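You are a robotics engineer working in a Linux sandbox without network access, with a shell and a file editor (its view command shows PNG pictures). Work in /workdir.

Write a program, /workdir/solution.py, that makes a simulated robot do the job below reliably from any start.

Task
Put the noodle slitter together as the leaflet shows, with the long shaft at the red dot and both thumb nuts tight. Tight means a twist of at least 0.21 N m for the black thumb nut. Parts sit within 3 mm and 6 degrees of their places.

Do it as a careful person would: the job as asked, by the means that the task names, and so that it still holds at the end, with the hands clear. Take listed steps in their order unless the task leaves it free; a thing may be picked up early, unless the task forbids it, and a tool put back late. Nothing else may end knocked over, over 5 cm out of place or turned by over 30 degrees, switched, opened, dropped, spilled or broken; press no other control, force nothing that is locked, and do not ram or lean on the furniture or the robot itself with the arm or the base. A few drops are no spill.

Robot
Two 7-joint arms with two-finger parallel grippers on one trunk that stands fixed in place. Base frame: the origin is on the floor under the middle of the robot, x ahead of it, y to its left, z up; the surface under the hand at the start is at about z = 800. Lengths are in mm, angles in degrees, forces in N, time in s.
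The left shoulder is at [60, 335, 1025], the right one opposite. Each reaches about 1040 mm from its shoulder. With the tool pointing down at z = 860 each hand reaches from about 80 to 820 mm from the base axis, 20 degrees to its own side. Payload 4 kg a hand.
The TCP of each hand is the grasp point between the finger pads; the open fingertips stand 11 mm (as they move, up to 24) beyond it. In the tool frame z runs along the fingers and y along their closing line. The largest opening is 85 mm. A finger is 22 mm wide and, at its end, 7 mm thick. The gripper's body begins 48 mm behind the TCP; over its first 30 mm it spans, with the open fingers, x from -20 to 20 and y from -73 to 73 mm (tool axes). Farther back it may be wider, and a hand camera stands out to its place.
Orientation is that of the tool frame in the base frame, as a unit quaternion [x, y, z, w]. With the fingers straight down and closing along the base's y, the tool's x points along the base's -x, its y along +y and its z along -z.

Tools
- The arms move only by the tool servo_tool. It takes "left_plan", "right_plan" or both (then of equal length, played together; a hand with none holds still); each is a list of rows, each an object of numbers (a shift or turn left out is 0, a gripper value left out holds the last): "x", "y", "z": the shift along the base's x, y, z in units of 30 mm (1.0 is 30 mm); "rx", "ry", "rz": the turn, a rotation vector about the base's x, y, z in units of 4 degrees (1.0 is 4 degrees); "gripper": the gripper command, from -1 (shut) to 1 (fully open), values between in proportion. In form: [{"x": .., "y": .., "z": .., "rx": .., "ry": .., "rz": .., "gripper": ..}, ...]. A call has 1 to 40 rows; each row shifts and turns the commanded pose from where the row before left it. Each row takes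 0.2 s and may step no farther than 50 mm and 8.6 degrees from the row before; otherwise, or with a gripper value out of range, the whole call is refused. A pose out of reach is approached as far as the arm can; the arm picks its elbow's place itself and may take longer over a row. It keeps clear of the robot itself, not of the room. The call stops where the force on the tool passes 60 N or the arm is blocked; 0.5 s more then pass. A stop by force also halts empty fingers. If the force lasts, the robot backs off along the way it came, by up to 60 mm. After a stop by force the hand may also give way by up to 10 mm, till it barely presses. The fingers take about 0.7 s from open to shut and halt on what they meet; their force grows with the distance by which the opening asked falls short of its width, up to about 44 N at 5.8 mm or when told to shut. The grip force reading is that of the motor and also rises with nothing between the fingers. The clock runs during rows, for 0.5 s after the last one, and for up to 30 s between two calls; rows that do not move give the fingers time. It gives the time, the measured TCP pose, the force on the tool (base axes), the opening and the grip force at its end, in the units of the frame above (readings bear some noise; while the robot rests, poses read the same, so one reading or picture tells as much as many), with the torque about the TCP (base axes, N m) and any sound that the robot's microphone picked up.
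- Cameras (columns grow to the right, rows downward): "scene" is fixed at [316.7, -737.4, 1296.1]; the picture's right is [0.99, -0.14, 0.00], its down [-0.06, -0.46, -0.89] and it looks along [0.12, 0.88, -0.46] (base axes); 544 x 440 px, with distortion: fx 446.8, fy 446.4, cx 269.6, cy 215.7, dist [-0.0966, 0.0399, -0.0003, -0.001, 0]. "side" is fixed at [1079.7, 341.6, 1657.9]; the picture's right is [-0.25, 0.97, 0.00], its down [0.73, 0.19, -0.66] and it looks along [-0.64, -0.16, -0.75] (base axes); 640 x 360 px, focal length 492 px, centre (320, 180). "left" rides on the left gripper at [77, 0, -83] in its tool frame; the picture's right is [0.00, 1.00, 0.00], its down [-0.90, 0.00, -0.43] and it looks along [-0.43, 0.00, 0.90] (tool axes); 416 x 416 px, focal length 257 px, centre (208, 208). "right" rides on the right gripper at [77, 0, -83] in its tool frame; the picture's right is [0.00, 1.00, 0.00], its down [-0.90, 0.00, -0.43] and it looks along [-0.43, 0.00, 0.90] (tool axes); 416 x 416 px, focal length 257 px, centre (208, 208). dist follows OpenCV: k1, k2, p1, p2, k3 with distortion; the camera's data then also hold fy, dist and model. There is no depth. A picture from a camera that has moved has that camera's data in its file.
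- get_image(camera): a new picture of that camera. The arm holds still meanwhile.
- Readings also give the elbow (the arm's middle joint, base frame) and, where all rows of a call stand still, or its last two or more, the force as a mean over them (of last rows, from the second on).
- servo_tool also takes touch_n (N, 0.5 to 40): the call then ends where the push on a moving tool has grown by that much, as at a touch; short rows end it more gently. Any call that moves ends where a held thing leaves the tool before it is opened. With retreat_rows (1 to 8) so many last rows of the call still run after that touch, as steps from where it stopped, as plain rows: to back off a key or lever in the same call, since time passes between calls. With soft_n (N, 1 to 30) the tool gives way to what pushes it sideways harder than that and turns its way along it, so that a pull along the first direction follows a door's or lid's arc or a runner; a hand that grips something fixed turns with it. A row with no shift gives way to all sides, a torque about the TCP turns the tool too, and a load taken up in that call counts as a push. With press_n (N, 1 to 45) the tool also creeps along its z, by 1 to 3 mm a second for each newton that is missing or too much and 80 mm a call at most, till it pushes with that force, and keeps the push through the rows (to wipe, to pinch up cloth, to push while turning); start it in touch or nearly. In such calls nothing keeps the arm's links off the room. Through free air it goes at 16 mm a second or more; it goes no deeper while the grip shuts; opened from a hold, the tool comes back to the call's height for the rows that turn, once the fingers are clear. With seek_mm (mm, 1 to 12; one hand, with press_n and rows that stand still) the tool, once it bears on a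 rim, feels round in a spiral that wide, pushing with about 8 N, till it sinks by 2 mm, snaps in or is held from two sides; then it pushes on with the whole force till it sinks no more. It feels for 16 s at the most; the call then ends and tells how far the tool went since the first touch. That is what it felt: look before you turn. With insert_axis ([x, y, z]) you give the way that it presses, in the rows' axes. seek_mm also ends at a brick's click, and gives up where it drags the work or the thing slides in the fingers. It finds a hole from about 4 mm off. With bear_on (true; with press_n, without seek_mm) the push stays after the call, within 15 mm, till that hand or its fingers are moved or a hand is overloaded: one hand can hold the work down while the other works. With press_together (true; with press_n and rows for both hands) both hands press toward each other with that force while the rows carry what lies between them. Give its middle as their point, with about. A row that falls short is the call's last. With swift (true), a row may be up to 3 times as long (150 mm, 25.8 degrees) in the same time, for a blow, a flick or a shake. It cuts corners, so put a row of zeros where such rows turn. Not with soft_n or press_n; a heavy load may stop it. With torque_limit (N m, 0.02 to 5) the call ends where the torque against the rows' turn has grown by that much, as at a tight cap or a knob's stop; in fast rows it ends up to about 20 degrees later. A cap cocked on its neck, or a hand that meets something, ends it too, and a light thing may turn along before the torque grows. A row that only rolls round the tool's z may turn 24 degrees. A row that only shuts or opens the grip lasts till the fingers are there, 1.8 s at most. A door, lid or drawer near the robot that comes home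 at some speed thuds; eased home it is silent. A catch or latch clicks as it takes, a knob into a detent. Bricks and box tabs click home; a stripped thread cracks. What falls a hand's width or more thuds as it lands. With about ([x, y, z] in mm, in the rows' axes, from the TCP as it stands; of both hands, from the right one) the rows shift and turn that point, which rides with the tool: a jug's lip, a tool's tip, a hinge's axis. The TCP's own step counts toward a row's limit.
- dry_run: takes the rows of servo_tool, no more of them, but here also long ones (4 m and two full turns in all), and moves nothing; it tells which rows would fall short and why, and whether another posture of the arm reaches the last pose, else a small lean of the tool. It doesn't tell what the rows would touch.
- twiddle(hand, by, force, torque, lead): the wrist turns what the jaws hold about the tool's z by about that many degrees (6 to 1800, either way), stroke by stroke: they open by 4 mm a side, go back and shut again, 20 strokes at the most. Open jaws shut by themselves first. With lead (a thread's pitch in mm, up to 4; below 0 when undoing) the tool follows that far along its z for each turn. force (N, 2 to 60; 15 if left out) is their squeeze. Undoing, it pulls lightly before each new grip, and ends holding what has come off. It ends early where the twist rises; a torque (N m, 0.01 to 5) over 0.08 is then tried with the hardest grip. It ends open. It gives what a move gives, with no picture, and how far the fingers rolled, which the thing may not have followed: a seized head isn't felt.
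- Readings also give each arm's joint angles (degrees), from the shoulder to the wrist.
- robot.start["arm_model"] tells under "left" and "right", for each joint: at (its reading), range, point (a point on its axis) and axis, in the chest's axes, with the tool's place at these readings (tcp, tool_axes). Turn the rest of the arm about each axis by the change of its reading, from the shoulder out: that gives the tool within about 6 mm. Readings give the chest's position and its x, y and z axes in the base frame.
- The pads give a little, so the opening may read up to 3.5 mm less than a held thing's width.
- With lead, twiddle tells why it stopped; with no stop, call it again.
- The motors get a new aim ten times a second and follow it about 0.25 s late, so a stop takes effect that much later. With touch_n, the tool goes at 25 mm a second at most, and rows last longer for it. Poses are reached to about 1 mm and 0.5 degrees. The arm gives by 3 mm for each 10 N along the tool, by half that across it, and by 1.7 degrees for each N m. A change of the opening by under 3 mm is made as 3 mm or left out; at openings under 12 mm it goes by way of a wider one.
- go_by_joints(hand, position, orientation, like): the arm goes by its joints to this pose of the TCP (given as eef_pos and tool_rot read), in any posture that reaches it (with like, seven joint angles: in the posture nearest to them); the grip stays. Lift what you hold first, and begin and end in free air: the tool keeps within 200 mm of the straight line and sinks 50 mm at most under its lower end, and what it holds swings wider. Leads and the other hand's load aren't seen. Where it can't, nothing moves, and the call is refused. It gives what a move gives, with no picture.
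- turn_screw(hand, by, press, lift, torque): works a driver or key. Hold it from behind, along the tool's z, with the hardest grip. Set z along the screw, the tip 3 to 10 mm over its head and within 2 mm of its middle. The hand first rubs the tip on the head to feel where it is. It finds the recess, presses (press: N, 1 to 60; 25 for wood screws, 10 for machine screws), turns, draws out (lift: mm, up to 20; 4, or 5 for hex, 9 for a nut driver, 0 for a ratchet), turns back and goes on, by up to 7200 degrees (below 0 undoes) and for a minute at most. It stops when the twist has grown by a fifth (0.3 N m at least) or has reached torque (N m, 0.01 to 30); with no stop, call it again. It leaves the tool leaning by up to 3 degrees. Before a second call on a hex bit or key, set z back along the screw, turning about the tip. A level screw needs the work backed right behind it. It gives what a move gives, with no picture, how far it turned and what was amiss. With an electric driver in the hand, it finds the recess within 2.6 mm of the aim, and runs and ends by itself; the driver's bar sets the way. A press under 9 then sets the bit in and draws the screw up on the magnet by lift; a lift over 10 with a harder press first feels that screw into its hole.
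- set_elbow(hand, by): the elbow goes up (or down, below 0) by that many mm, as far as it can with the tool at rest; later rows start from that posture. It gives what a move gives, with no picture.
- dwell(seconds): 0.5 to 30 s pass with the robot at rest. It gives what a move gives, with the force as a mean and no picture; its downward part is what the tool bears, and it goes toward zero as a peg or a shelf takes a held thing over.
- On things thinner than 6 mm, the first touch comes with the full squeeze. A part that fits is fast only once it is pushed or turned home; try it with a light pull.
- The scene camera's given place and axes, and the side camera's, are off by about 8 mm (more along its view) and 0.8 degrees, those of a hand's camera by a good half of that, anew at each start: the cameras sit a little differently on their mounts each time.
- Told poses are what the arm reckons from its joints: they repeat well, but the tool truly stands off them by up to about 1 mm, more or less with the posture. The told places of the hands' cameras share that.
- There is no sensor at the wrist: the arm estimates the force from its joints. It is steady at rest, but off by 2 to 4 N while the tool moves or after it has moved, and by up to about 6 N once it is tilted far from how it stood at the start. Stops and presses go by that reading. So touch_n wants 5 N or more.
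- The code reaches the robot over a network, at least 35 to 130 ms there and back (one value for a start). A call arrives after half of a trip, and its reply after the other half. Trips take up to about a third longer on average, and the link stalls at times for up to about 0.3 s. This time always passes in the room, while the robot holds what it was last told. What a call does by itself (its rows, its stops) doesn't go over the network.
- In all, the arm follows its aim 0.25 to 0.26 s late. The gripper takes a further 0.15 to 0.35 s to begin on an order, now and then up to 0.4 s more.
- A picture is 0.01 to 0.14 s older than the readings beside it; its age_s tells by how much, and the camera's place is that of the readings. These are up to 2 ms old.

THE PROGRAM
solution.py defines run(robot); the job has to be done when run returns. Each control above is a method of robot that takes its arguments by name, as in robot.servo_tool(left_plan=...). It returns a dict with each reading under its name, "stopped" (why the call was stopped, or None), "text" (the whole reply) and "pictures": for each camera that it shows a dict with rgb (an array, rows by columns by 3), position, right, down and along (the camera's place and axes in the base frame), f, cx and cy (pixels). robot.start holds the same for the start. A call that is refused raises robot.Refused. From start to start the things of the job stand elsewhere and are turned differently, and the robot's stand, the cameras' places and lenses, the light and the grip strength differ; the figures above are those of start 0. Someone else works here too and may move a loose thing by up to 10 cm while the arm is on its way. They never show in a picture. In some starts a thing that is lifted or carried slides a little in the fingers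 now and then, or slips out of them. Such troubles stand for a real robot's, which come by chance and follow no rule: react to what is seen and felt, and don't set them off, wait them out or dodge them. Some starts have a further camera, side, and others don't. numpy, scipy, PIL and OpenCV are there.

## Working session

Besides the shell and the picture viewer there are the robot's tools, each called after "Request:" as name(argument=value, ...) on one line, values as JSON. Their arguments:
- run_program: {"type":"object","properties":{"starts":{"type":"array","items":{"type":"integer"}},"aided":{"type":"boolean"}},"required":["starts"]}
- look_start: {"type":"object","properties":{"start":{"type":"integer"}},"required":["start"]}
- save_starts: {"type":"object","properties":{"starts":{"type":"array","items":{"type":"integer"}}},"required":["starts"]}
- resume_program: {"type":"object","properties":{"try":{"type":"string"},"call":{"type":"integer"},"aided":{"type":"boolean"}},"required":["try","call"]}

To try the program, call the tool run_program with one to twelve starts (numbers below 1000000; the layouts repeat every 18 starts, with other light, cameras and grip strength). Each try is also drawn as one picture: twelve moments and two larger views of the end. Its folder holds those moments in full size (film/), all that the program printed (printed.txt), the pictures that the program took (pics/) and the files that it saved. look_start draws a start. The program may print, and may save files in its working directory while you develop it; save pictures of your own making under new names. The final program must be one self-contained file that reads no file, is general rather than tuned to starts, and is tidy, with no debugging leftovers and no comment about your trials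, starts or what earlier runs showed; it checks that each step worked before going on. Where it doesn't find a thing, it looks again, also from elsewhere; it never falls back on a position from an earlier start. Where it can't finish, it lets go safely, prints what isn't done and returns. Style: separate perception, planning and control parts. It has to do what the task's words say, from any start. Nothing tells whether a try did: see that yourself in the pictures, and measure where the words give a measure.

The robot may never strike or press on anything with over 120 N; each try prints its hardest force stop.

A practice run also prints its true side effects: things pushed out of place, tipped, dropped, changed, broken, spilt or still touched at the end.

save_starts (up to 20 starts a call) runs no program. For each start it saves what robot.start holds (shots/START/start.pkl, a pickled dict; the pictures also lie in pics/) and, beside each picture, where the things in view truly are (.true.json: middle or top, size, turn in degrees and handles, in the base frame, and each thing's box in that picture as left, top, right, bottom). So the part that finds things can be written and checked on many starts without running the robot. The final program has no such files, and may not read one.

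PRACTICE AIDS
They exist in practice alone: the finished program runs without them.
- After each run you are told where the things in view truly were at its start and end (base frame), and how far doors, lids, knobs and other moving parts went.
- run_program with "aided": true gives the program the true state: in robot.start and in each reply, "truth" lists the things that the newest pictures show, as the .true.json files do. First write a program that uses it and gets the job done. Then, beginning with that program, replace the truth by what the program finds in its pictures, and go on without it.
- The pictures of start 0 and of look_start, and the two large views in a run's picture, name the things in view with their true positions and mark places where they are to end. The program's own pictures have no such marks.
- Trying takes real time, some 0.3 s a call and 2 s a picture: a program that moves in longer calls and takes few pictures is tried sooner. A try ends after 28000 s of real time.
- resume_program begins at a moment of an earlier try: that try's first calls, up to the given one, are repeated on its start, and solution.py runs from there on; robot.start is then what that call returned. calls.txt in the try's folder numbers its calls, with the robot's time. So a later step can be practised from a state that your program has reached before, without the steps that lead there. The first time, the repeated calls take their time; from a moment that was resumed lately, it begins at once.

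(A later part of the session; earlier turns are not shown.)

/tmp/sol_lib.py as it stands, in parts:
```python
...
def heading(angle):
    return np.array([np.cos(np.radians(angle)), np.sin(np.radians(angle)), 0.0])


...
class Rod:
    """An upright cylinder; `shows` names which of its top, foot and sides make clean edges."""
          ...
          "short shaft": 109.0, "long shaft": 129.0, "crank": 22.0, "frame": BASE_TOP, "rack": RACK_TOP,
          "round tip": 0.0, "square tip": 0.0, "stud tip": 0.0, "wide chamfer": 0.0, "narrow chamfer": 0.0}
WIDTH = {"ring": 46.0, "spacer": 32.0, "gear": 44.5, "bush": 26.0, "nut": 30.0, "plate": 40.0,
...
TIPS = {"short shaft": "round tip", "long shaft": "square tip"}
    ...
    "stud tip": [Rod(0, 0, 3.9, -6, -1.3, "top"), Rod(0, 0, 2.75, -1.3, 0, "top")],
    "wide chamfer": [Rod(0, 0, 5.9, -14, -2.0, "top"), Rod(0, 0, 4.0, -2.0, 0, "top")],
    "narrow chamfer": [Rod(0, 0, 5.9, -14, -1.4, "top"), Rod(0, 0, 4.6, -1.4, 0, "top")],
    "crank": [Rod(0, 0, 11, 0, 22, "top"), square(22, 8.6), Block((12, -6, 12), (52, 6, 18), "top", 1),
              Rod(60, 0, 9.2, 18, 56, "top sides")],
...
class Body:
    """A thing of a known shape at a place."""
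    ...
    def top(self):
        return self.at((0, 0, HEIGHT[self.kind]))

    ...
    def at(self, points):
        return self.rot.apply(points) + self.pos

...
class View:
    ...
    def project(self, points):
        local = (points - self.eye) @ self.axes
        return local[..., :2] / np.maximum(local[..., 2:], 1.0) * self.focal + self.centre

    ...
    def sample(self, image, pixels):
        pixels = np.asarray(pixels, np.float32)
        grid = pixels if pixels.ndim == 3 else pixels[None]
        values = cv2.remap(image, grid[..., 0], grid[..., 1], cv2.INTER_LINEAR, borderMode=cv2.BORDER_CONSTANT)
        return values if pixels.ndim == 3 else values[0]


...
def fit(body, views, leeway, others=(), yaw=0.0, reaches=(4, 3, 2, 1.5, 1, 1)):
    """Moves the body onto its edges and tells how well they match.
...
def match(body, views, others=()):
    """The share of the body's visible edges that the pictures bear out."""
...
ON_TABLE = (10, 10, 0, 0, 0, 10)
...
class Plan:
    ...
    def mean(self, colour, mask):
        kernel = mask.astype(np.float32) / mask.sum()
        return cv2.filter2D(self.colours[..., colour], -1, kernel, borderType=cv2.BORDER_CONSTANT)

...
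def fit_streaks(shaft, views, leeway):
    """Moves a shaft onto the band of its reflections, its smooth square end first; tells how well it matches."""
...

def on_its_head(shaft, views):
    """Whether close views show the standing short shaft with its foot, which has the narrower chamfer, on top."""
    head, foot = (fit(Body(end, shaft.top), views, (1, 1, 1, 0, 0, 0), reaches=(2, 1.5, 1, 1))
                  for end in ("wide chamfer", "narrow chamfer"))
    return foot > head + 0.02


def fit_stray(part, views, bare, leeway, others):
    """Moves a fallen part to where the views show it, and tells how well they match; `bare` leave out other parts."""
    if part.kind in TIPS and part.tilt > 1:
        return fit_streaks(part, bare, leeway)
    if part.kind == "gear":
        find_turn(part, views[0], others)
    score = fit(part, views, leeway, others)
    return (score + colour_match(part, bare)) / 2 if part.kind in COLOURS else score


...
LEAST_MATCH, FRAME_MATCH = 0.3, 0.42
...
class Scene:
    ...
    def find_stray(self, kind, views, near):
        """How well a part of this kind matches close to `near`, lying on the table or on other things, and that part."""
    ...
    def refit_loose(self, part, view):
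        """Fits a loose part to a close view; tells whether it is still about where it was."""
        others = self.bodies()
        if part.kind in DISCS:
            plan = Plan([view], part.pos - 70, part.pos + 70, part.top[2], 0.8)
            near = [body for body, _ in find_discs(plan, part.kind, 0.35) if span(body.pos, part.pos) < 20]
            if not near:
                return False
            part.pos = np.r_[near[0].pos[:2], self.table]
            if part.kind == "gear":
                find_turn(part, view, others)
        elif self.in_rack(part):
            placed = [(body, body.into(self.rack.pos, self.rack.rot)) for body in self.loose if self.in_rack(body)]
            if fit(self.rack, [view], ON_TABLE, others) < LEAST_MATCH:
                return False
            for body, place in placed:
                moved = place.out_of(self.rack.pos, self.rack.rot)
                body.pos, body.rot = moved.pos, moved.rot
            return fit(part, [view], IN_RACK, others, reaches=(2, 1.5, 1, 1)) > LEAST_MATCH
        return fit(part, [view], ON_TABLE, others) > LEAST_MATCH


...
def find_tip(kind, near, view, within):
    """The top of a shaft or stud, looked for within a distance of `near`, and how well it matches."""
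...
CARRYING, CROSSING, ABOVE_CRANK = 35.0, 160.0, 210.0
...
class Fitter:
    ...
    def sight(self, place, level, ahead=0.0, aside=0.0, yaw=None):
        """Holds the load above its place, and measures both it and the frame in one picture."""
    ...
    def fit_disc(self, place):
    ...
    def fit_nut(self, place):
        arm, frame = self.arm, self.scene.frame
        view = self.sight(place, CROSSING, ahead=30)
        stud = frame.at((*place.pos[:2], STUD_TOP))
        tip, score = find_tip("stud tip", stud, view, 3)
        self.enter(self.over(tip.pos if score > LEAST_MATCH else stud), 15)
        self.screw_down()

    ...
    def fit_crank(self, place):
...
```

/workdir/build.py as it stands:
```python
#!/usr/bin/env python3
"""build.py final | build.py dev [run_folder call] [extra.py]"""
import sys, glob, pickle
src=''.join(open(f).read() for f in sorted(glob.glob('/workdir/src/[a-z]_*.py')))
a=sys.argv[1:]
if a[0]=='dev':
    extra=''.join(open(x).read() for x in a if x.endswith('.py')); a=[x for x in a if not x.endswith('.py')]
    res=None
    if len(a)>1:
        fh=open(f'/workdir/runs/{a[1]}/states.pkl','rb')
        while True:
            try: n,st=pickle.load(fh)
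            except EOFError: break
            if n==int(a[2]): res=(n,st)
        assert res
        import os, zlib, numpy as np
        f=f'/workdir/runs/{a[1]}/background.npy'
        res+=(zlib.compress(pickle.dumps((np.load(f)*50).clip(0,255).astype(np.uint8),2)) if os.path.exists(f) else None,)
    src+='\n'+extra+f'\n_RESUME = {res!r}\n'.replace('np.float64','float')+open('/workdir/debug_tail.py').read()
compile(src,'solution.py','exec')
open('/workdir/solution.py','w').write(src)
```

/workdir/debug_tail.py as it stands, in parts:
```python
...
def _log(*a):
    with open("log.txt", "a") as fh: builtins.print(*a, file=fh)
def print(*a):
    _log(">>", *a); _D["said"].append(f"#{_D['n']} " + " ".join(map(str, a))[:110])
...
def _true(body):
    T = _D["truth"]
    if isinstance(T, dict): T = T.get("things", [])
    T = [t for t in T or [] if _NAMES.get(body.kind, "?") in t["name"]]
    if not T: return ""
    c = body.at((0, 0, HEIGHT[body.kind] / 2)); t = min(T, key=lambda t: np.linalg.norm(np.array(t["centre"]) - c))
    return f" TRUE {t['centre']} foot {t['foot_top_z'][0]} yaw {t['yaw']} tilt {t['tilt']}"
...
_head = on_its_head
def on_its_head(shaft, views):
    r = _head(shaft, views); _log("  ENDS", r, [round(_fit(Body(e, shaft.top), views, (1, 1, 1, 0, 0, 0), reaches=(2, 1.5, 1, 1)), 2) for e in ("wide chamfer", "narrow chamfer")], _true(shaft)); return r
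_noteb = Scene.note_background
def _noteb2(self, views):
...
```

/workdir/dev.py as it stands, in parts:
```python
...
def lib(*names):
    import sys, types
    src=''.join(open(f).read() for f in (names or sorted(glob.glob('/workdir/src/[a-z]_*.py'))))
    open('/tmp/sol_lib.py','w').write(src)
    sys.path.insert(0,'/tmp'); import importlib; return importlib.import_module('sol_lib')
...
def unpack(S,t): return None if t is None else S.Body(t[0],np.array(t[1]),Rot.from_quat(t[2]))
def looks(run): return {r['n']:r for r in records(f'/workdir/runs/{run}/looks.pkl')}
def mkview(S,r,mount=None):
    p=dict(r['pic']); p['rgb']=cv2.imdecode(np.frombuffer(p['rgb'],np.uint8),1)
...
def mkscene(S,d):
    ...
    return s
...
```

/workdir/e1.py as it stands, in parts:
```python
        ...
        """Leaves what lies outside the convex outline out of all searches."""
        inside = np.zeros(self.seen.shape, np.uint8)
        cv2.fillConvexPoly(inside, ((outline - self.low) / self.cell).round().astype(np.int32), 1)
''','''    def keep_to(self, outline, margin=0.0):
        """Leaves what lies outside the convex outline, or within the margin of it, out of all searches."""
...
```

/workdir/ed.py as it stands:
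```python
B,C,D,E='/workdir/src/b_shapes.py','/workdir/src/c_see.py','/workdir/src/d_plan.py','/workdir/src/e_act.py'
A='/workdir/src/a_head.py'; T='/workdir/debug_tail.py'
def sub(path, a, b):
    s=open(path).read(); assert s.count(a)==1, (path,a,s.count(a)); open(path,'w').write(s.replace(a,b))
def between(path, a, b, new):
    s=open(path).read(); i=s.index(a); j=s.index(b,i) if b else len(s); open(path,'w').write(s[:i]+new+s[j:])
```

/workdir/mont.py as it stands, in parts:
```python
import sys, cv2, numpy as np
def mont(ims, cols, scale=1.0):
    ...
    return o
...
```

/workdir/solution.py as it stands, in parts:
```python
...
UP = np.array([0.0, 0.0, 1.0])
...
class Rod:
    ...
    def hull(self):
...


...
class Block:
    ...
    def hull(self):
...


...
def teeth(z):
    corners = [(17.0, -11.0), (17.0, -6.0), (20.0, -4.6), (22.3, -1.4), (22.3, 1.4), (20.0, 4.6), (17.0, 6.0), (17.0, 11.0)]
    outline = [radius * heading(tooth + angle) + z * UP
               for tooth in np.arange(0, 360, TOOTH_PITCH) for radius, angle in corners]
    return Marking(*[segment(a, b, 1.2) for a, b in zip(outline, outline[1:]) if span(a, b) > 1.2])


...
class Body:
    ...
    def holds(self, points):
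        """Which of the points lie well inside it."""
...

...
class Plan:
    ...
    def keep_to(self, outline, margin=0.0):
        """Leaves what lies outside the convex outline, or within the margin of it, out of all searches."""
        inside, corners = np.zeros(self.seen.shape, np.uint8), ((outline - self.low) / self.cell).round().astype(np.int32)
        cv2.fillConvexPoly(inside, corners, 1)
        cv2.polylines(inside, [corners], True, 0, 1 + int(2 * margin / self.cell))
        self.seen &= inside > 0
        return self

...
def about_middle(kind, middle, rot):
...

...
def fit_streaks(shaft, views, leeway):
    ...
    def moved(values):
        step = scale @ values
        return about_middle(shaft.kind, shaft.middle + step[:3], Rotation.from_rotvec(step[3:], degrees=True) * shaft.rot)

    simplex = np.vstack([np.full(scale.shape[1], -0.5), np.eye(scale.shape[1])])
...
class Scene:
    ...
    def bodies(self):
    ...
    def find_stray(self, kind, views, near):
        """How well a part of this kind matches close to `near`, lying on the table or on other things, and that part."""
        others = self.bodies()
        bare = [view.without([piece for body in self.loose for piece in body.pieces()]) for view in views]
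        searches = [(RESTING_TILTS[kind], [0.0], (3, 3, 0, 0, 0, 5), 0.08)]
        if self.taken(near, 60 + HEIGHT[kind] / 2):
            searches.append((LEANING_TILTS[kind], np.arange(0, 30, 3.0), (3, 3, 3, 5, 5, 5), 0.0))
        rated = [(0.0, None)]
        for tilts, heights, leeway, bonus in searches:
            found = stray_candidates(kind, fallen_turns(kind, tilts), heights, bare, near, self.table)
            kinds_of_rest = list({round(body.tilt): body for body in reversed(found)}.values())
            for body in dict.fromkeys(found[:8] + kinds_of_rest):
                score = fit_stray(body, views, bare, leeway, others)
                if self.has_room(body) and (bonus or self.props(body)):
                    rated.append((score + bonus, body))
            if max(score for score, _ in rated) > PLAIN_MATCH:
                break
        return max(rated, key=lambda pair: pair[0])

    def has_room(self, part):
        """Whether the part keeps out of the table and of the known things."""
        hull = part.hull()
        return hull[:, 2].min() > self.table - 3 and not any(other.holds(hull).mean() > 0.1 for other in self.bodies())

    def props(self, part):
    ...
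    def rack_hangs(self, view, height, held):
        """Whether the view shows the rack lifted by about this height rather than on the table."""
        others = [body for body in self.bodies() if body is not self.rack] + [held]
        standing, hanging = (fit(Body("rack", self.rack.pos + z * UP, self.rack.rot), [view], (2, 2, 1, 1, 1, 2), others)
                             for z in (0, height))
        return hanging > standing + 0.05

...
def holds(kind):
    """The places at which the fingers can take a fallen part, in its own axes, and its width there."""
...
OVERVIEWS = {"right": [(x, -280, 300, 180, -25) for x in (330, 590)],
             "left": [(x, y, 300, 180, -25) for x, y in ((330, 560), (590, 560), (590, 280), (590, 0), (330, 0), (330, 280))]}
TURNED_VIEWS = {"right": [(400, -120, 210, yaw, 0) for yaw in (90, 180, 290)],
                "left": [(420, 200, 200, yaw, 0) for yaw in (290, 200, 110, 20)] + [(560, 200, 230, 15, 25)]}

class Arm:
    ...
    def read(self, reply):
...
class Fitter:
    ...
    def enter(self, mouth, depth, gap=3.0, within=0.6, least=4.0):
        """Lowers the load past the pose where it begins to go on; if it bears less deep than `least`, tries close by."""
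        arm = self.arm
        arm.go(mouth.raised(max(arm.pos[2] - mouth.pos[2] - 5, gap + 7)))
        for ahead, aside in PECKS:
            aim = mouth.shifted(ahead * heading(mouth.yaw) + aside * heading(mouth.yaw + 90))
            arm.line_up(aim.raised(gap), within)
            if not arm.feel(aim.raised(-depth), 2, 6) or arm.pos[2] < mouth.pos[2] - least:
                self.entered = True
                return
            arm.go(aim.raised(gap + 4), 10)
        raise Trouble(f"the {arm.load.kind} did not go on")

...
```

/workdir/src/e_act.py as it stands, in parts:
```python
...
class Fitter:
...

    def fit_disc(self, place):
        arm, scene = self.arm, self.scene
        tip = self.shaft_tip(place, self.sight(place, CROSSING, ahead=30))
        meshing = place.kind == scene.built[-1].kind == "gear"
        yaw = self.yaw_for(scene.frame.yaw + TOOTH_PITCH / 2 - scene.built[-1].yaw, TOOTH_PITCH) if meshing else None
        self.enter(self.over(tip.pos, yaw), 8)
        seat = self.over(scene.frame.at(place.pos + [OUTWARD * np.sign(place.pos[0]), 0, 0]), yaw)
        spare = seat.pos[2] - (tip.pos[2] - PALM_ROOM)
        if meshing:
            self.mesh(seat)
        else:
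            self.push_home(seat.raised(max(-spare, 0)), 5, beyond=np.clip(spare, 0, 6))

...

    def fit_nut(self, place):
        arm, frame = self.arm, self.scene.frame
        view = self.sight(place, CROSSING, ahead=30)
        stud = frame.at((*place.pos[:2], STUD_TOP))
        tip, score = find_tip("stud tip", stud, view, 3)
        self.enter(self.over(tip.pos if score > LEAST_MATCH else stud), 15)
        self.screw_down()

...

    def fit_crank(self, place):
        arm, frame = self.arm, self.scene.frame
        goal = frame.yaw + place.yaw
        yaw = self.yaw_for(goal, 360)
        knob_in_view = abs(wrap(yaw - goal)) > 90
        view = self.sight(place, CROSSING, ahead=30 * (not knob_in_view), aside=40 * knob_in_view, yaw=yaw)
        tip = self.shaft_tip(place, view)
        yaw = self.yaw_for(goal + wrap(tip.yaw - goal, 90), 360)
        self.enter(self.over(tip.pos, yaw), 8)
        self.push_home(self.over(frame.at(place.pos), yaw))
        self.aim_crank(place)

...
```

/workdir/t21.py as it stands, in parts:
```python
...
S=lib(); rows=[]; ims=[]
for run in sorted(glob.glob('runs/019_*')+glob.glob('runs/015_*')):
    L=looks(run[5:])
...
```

```bash
cd /workdir && python3 - <<'EOF'
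from ed import *
sub(B,''', "wide chamfer": 0.0, "narrow chamfer": 0.0}''','}')
between(B,'''    "wide chamfer": [Rod''','''    "crank": [Rod(0, 0, 11,''','')
between(C,'''def on_its_head(''','''def fit_stray(''','''def fit_standing(shaft, views, leeway, others):
    """Like fit, for a shaft that stands on the table: its sides mirror the table, so its top may be all that shows."""
    whole = fit(shaft, views, leeway, others)
    return max(whole, np.mean([find_tip(TIPS[shaft.kind], shaft.top, view, 2.5)[1] for view in views]))


def face_radius(middle, view):
    """The radius of the end face of a standing shaft, less the glare that makes a bright face look larger."""
    radii, rays = np.arange(3.0, 5.4, 0.05), np.array([heading(angle) for angle in range(0, 360, 10)])
    tones = view.sample(view.tone, view.project(middle + radii[:, None, None] * rays)).mean(2)
    edges = radii[np.abs(np.gradient(tones, axis=0)).argmax(0)]
    return np.median(edges.reshape(2, -1).mean(0)) - 0.45 * (tones[0].mean() - 5)


def on_its_head(shaft, views):
    """Whether close views show the standing short shaft with its foot, which has the larger end face, on top."""
    end = Body("round tip", shaft.top)
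    fit(end, views, (1, 1, 1, 0, 0, 0), reaches=(2, 1.5, 1, 1))
    return np.median([face_radius(end.pos, view) for view in views]) > 4.33


''')
sub(C,'''    if part.kind in TIPS and part.tilt > 1:
        return fit_streaks(part, bare, leeway)
''','''    if part.kind in TIPS:
        return fit_streaks(part, bare, leeway) if part.tilt > 1 else fit_standing(part, views, leeway, others)
''')
sub(C,'''        return fit(part, [view], ON_TABLE, others) > LEAST_MATCH
''','''        return (fit_standing if part.kind in TIPS else fit)(part, [view], ON_TABLE, others) > LEAST_MATCH
''')
between(T,'''    r = _head(shaft, views);''','''_noteb = Scene''','''    r = _head(shaft, views); _log("  ENDS", r, [round(face_radius(shaft.top, v), 2) for v in views], _true(shaft)); return r
''')
EOF
cat > t30.py <<'EOF'
from dev import *
import re,os
from multiprocessing import Pool
S=lib()
def job(a):
    run,l=a
    m=re.match(r'STRAY (\w+ shaft) (\d+) \[([^\]]*)\] views \[([^\]]*)\] (\S+) \[([^\]]*)\] tilt (\d+)',l); L=looks(run)
    ns=[int(x) for x in m.group(4).split(',')]; V=[mkview(S,L[k]) for k in ns]; sc=mkscene(S,L[ns[-1]]['state'])
    got=[]; orig=S.fit_standing
    def fs(*a):
        r=orig(*a); got.append(round(r+.08,2)); return r
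    S.fit_standing=fs
    s,b=sc.find_stray(m.group(1),V,np.array(m.group(3).split(','),float)); S.fit_standing=orig
    return f"{run} {m.group(1)} {m.group(2)} was {m.group(5)} tilt {m.group(7)} now {s:.2f} tilt {b.tilt:.0f} standing {got} {b.tilt<1 and b.kind[0]=='s' and S.on_its_head(b,V)}"
J=[(f.split('/')[1],l) for f in sorted(glob.glob('runs/0[12]*/looks.pkl')) if f>'runs/019' for l in open(f.replace('looks.pkl','log.txt')) if re.match(r'STRAY \w+ shaft',l) and 'tilt' in l]
with Pool(4) as p:
    for r in p.imap(job,J): print(r.replace('np.float64','').replace(' shaft',''))
EOF
nproc; timeout 560 python3 t30.py
```

```text
2
019_start49 short 84 was 0.65 tilt 90 now 0.71 tilt 90 standing [(0.23)] False
019_start49 short 93 was 0.63 tilt 90 now 0.68 tilt 90 standing [0.22] False
019_start49 short 111 was 0.58 tilt 0 now 0.75 tilt 0 standing [(0.75)] False
019_start49 short 120 was 0.47 tilt 0 now 0.62 tilt 0 standing [(0.62)] True
019_start49 short 180 was 0.38 tilt 0 now 0.45 tilt 0 standing [0.45] False
019_start49 short 189 was 0.58 tilt 0 now 0.62 tilt 0 standing [0.62] False
026_start64 short 88 was 0.72 tilt 90 now 0.72 tilt 90 standing [0.28] False
026_start64 short 97 was 0.69 tilt 90 now 0.69 tilt 90 standing [0.26] False
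026_start64 short 119 was 0.73 tilt 0 now 0.82 tilt 0 standing [(0.82)] False
026_start64 short 128 was 0.62 tilt 0 now 0.76 tilt 0 standing [(0.76)] False
026_start64 long 196 was 0.65 tilt 100 now 0.65 tilt 100 standing [0.82] False
026_start64 long 205 was 0.58 tilt 80 now 0.58 tilt 80 standing [0.32] False
026_start64 long 223 was 0.75 tilt 90 now 0.75 tilt 90 standing [0.24] False
026_start64 long 232 was 0.75 tilt 90 now 0.75 tilt 90 standing [0.13] False
026_start64 long 254 was 0.70 tilt 0 now 0.75 tilt 0 standing [(0.75)] False
026_start64 long 263 was 0.63 tilt 0 now 0.70 tilt 0 standing [(0.7)] False
026_start64 long 399 was 0.68 tilt 0 now 0.82 tilt 0 standing [(0.82)] False
026_start64 long 408 was 0.60 tilt 0 now 0.77 tilt 0 standing [(0.77)] False
027_start24 short 62 was 0.64 tilt 0 now 0.86 tilt 0 standing [(0.86)] False
027_start24 short 71 was 0.56 tilt 0 now 0.78 tilt 0 standing [(0.78)] False
027_start24 short 89 was 0.69 tilt 90 now 0.69 tilt 90 standing [0.27] False
027_start24 short 98 was 0.78 tilt 90 now 0.78 tilt 90 standing [0.28] False
027_start24 short 118 was 0.64 tilt 0 now 0.82 tilt 0 standing [(0.82)] False
027_start24 short 127 was 0.60 tilt 0 now 0.66 tilt 0 standing [(0.66)] True
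027_start24 short 145 was 0.64 tilt 90 now 0.64 tilt 90 standing [0.31] False
027_start24 short 154 was 0.75 tilt 90 now 0.75 tilt 90 standing [0.29] False
027_start24 short 174 was 0.70 tilt 0 now 0.80 tilt 0 standing [(0.8)] False
027_start24 short 183 was 0.53 tilt 0 now 0.77 tilt 0 standing [(0.77)] False
027_start34 short 62 was 0.52 tilt 0 now 0.73 tilt 0 standing [(0.73)] False
027_start34 short 71 was 0.43 tilt 0 now 0.53 tilt 0 standing [(0.53)] False
027_start34 short 89 was 0.70 tilt 90 now 0.70 tilt 90 standing [0.26] False
027_start34 short 98 was 0.76 tilt 90 now 0.76 tilt 90 standing [0.23] False
027_start34 short 118 was 0.52 tilt 0 now 0.76 tilt 0 standing [(0.76)] False
027_start34 short 127 was 0.39 tilt 0 now 0.51 tilt 0 standing [(0.51)] True
027_start49 short 62 was 0.62 tilt 0 now 0.79 tilt 0 standing [(0.79)] False
027_start49 short 71 was 0.45 tilt 0 now 0.69 tilt 0 standing [(0.69)] False
027_start49 short 89 was 0.66 tilt 90 now 0.66 tilt 90 standing [(0.21)] False
027_start49 short 98 was 0.69 tilt 90 now 0.69 tilt 90 standing [0.22] False
027_start49 short 118 was 0.62 tilt 0 now 0.77 tilt 0 standing [(0.77)] False
027_start49 short 127 was 0.45 tilt 0 now 0.58 tilt 0 standing [(0.58)] True
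027_start49 short 145 was 0.71 tilt 90 now 0.71 tilt 90 standing [0.23] False
027_start49 short 154 was 0.72 tilt 90 now 0.72 tilt 90 standing [0.2] False
027_start60 short 62 was 0.61 tilt 0 now 0.82 tilt 0 standing [(0.82)] False
027_start60 short 71 was 0.53 tilt 0 now 0.80 tilt 0 standing [(0.8)] False
027_start60 short 89 was 0.66 tilt 90 now 0.66 tilt 90 standing [0.31] False
027_start60 short 98 was 0.77 tilt 90 now 0.77 tilt 90 standing [0.26] False
027_start60 short 116 was 0.59 tilt 0 now 0.82 tilt 0 standing [(0.82)] False
027_start60 short 125 was 0.54 tilt 0 now 0.67 tilt 0 standing [(0.67)] True
```

```bash
cd /workdir && python3 - <<'EOF'
from ed import *
sub(C,'''        hull = part.hull()
        return hull[:, 2].min() > self.table - 3 and not any(other.holds(hull).mean() > 0.1 for other in self.bodies())
''','''        layers = part.hull(), (part.hull() + part.middle) / 2
        return (layers[0][:, 2].min() > self.table - 3 and not any(
            other.holds(layer).mean() > most for other in self.bodies() for layer, most in zip(layers, (0.1, 0.3))))
''')
sub(B,'''    corners = [(17.0, -11.0), (17.0, -6.0), (20.0, -4.6), (22.3, -1.4), (22.3, 1.4), (20.0, 4.6), (17.0, 6.0), (17.0, 11.0)]
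''','''    corners = [(17, -11), (17, -6), (20, -4.6), (22.3, -1.4), (22.3, 1.4), (20, 4.6), (17, 6), (17, 11)]
''')
sub(C,'''        inside, corners = np.zeros(self.seen.shape, np.uint8), ((outline - self.low) / self.cell).round().astype(np.int32)
''','''        inside = np.zeros(self.seen.shape, np.uint8)
        corners = ((outline - self.low) / self.cell).round().astype(np.int32)
''')
sub(C,'''        step = scale @ values
        return about_middle(shaft.kind, shaft.middle + step[:3], Rotation.from_rotvec(step[3:], degrees=True) * shaft.rot)
''','''        shift, turn = (scale @ values).reshape(2, 3)
        return about_middle(shaft.kind, shaft.middle + shift, Rotation.from_rotvec(turn, degrees=True) * shaft.rot)
''')
sub(C,'''        """How well a part of this kind matches close to `near`, lying on the table or on other things, and that part."""''',
'''        """The match and the part of this kind that best fits close to `near`, on the table or on other things."""''')
sub(C,'''        standing, hanging = (fit(Body("rack", self.rack.pos + z * UP, self.rack.rot), [view], (2, 2, 1, 1, 1, 2), others)
                             for z in (0, height))
''','''        racks = [Body("rack", self.rack.pos + z * UP, self.rack.rot) for z in (0, height)]
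        standing, hanging = (fit(rack, [view], (2, 2, 1, 1, 1, 2), others) for rack in racks)
''')
sub(E,'''             "left": [(x, y, 300, 180, -25) for x, y in ((330, 560), (590, 560), (590, 280), (590, 0), (330, 0), (330, 280))]}
''','''             "left": [(x, y, 300, 180, -25)
                      for x, y in ((330, 560), (590, 560), (590, 280), (590, 0), (330, 0), (330, 280))]}
''')
sub(E,'''        """Lowers the load past the pose where it begins to go on; if it bears less deep than `least`, tries close by."""''',
'''        """Lowers the load past the pose where it begins to go on; tries close by if it gets less deep than `least`."""''')
EOF
awk 'length>120{print FILENAME": "FNR": "length}' src/[a-z]_*.py
python3 build.py final && python3 - <<'EOF'
import ast,re,collections
s=open('/workdir/solution.py').read(); t=ast.parse(s)
words=collections.Counter(re.findall(r'[A-Za-z_]\w*',s))
names=set()
for n in ast.walk(t):
    if isinstance(n,(ast.FunctionDef,ast.ClassDef)): names.add(n.name)
    if isinstance(n,ast.Name) and isinstance(n.ctx,ast.Store): names.add(n.id)
    if isinstance(n,ast.Attribute) and isinstance(n.ctx,ast.Store): names.add(n.attr)
    if isinstance(n,ast.alias): names.add(n.asname or n.name)
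    if isinstance(n,ast.arg): names.add(n.arg)
loads={n.id for n in ast.walk(t) if isinstance(n,ast.Name) and isinstance(n.ctx,ast.Load)}|{n.attr for n in ast.walk(t) if isinstance(n,ast.Attribute) and isinstance(n.ctx,ast.Load)}
print('never loaded',sorted(names-loads))
for f in ast.walk(t):
    if isinstance(f,ast.FunctionDef):
        st={n.id for n in ast.walk(f) if isinstance(n,ast.Name) and isinstance(n.ctx,ast.Store)}|{a.arg for a in f.args.args}
        ld={n.id for n in ast.walk(f) if isinstance(n,ast.Name) and isinstance(n.ctx,ast.Load)}
        u=st-ld-{'_','self'}
        if u: print(f.name,u)
import builtins
print('undefined',sorted({n.id for n in ast.walk(t) if isinstance(n,ast.Name)}-names-set(dir(builtins))))
EOF
python3 build.py dev; cp -r src old/src_028
```

```text
never loaded ['_', '__init__', 'run']
edges {'eye'}
edges {'pitch', 'eye'}
hides {'skin', 'eye'}
fit_disc {'arm'}
fit_nut {'arm'}
fit_crank {'arm'}
undefined ['refusal', 'trouble']
```

```bash
cd /workdir && python3 - <<'EOF'
from ed import *
sub(E,'''    def fit_disc(self, place):
        arm, scene = self.arm, self.scene
''','''    def fit_disc(self, place):
        scene = self.scene
''')
sub(E,'''    def fit_nut(self, place):
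        arm, frame = self.arm, self.scene.frame
        view = self.sight(place, CROSSING, ahead=30)
        stud = frame.at(''','''    def fit_nut(self, place):
        view = self.sight(place, CROSSING, ahead=30)
        stud = self.scene.frame.at(''')
sub(E,'''    def fit_crank(self, place):
        arm, frame = self.arm, self.scene.frame
''','''    def fit_crank(self, place):
        frame = self.scene.frame
''')
EOF
python3 build.py dev; rm -rf old/src_028; cp -r src old/src_028; du -sh runs
```

```text
1.8G	runs
```

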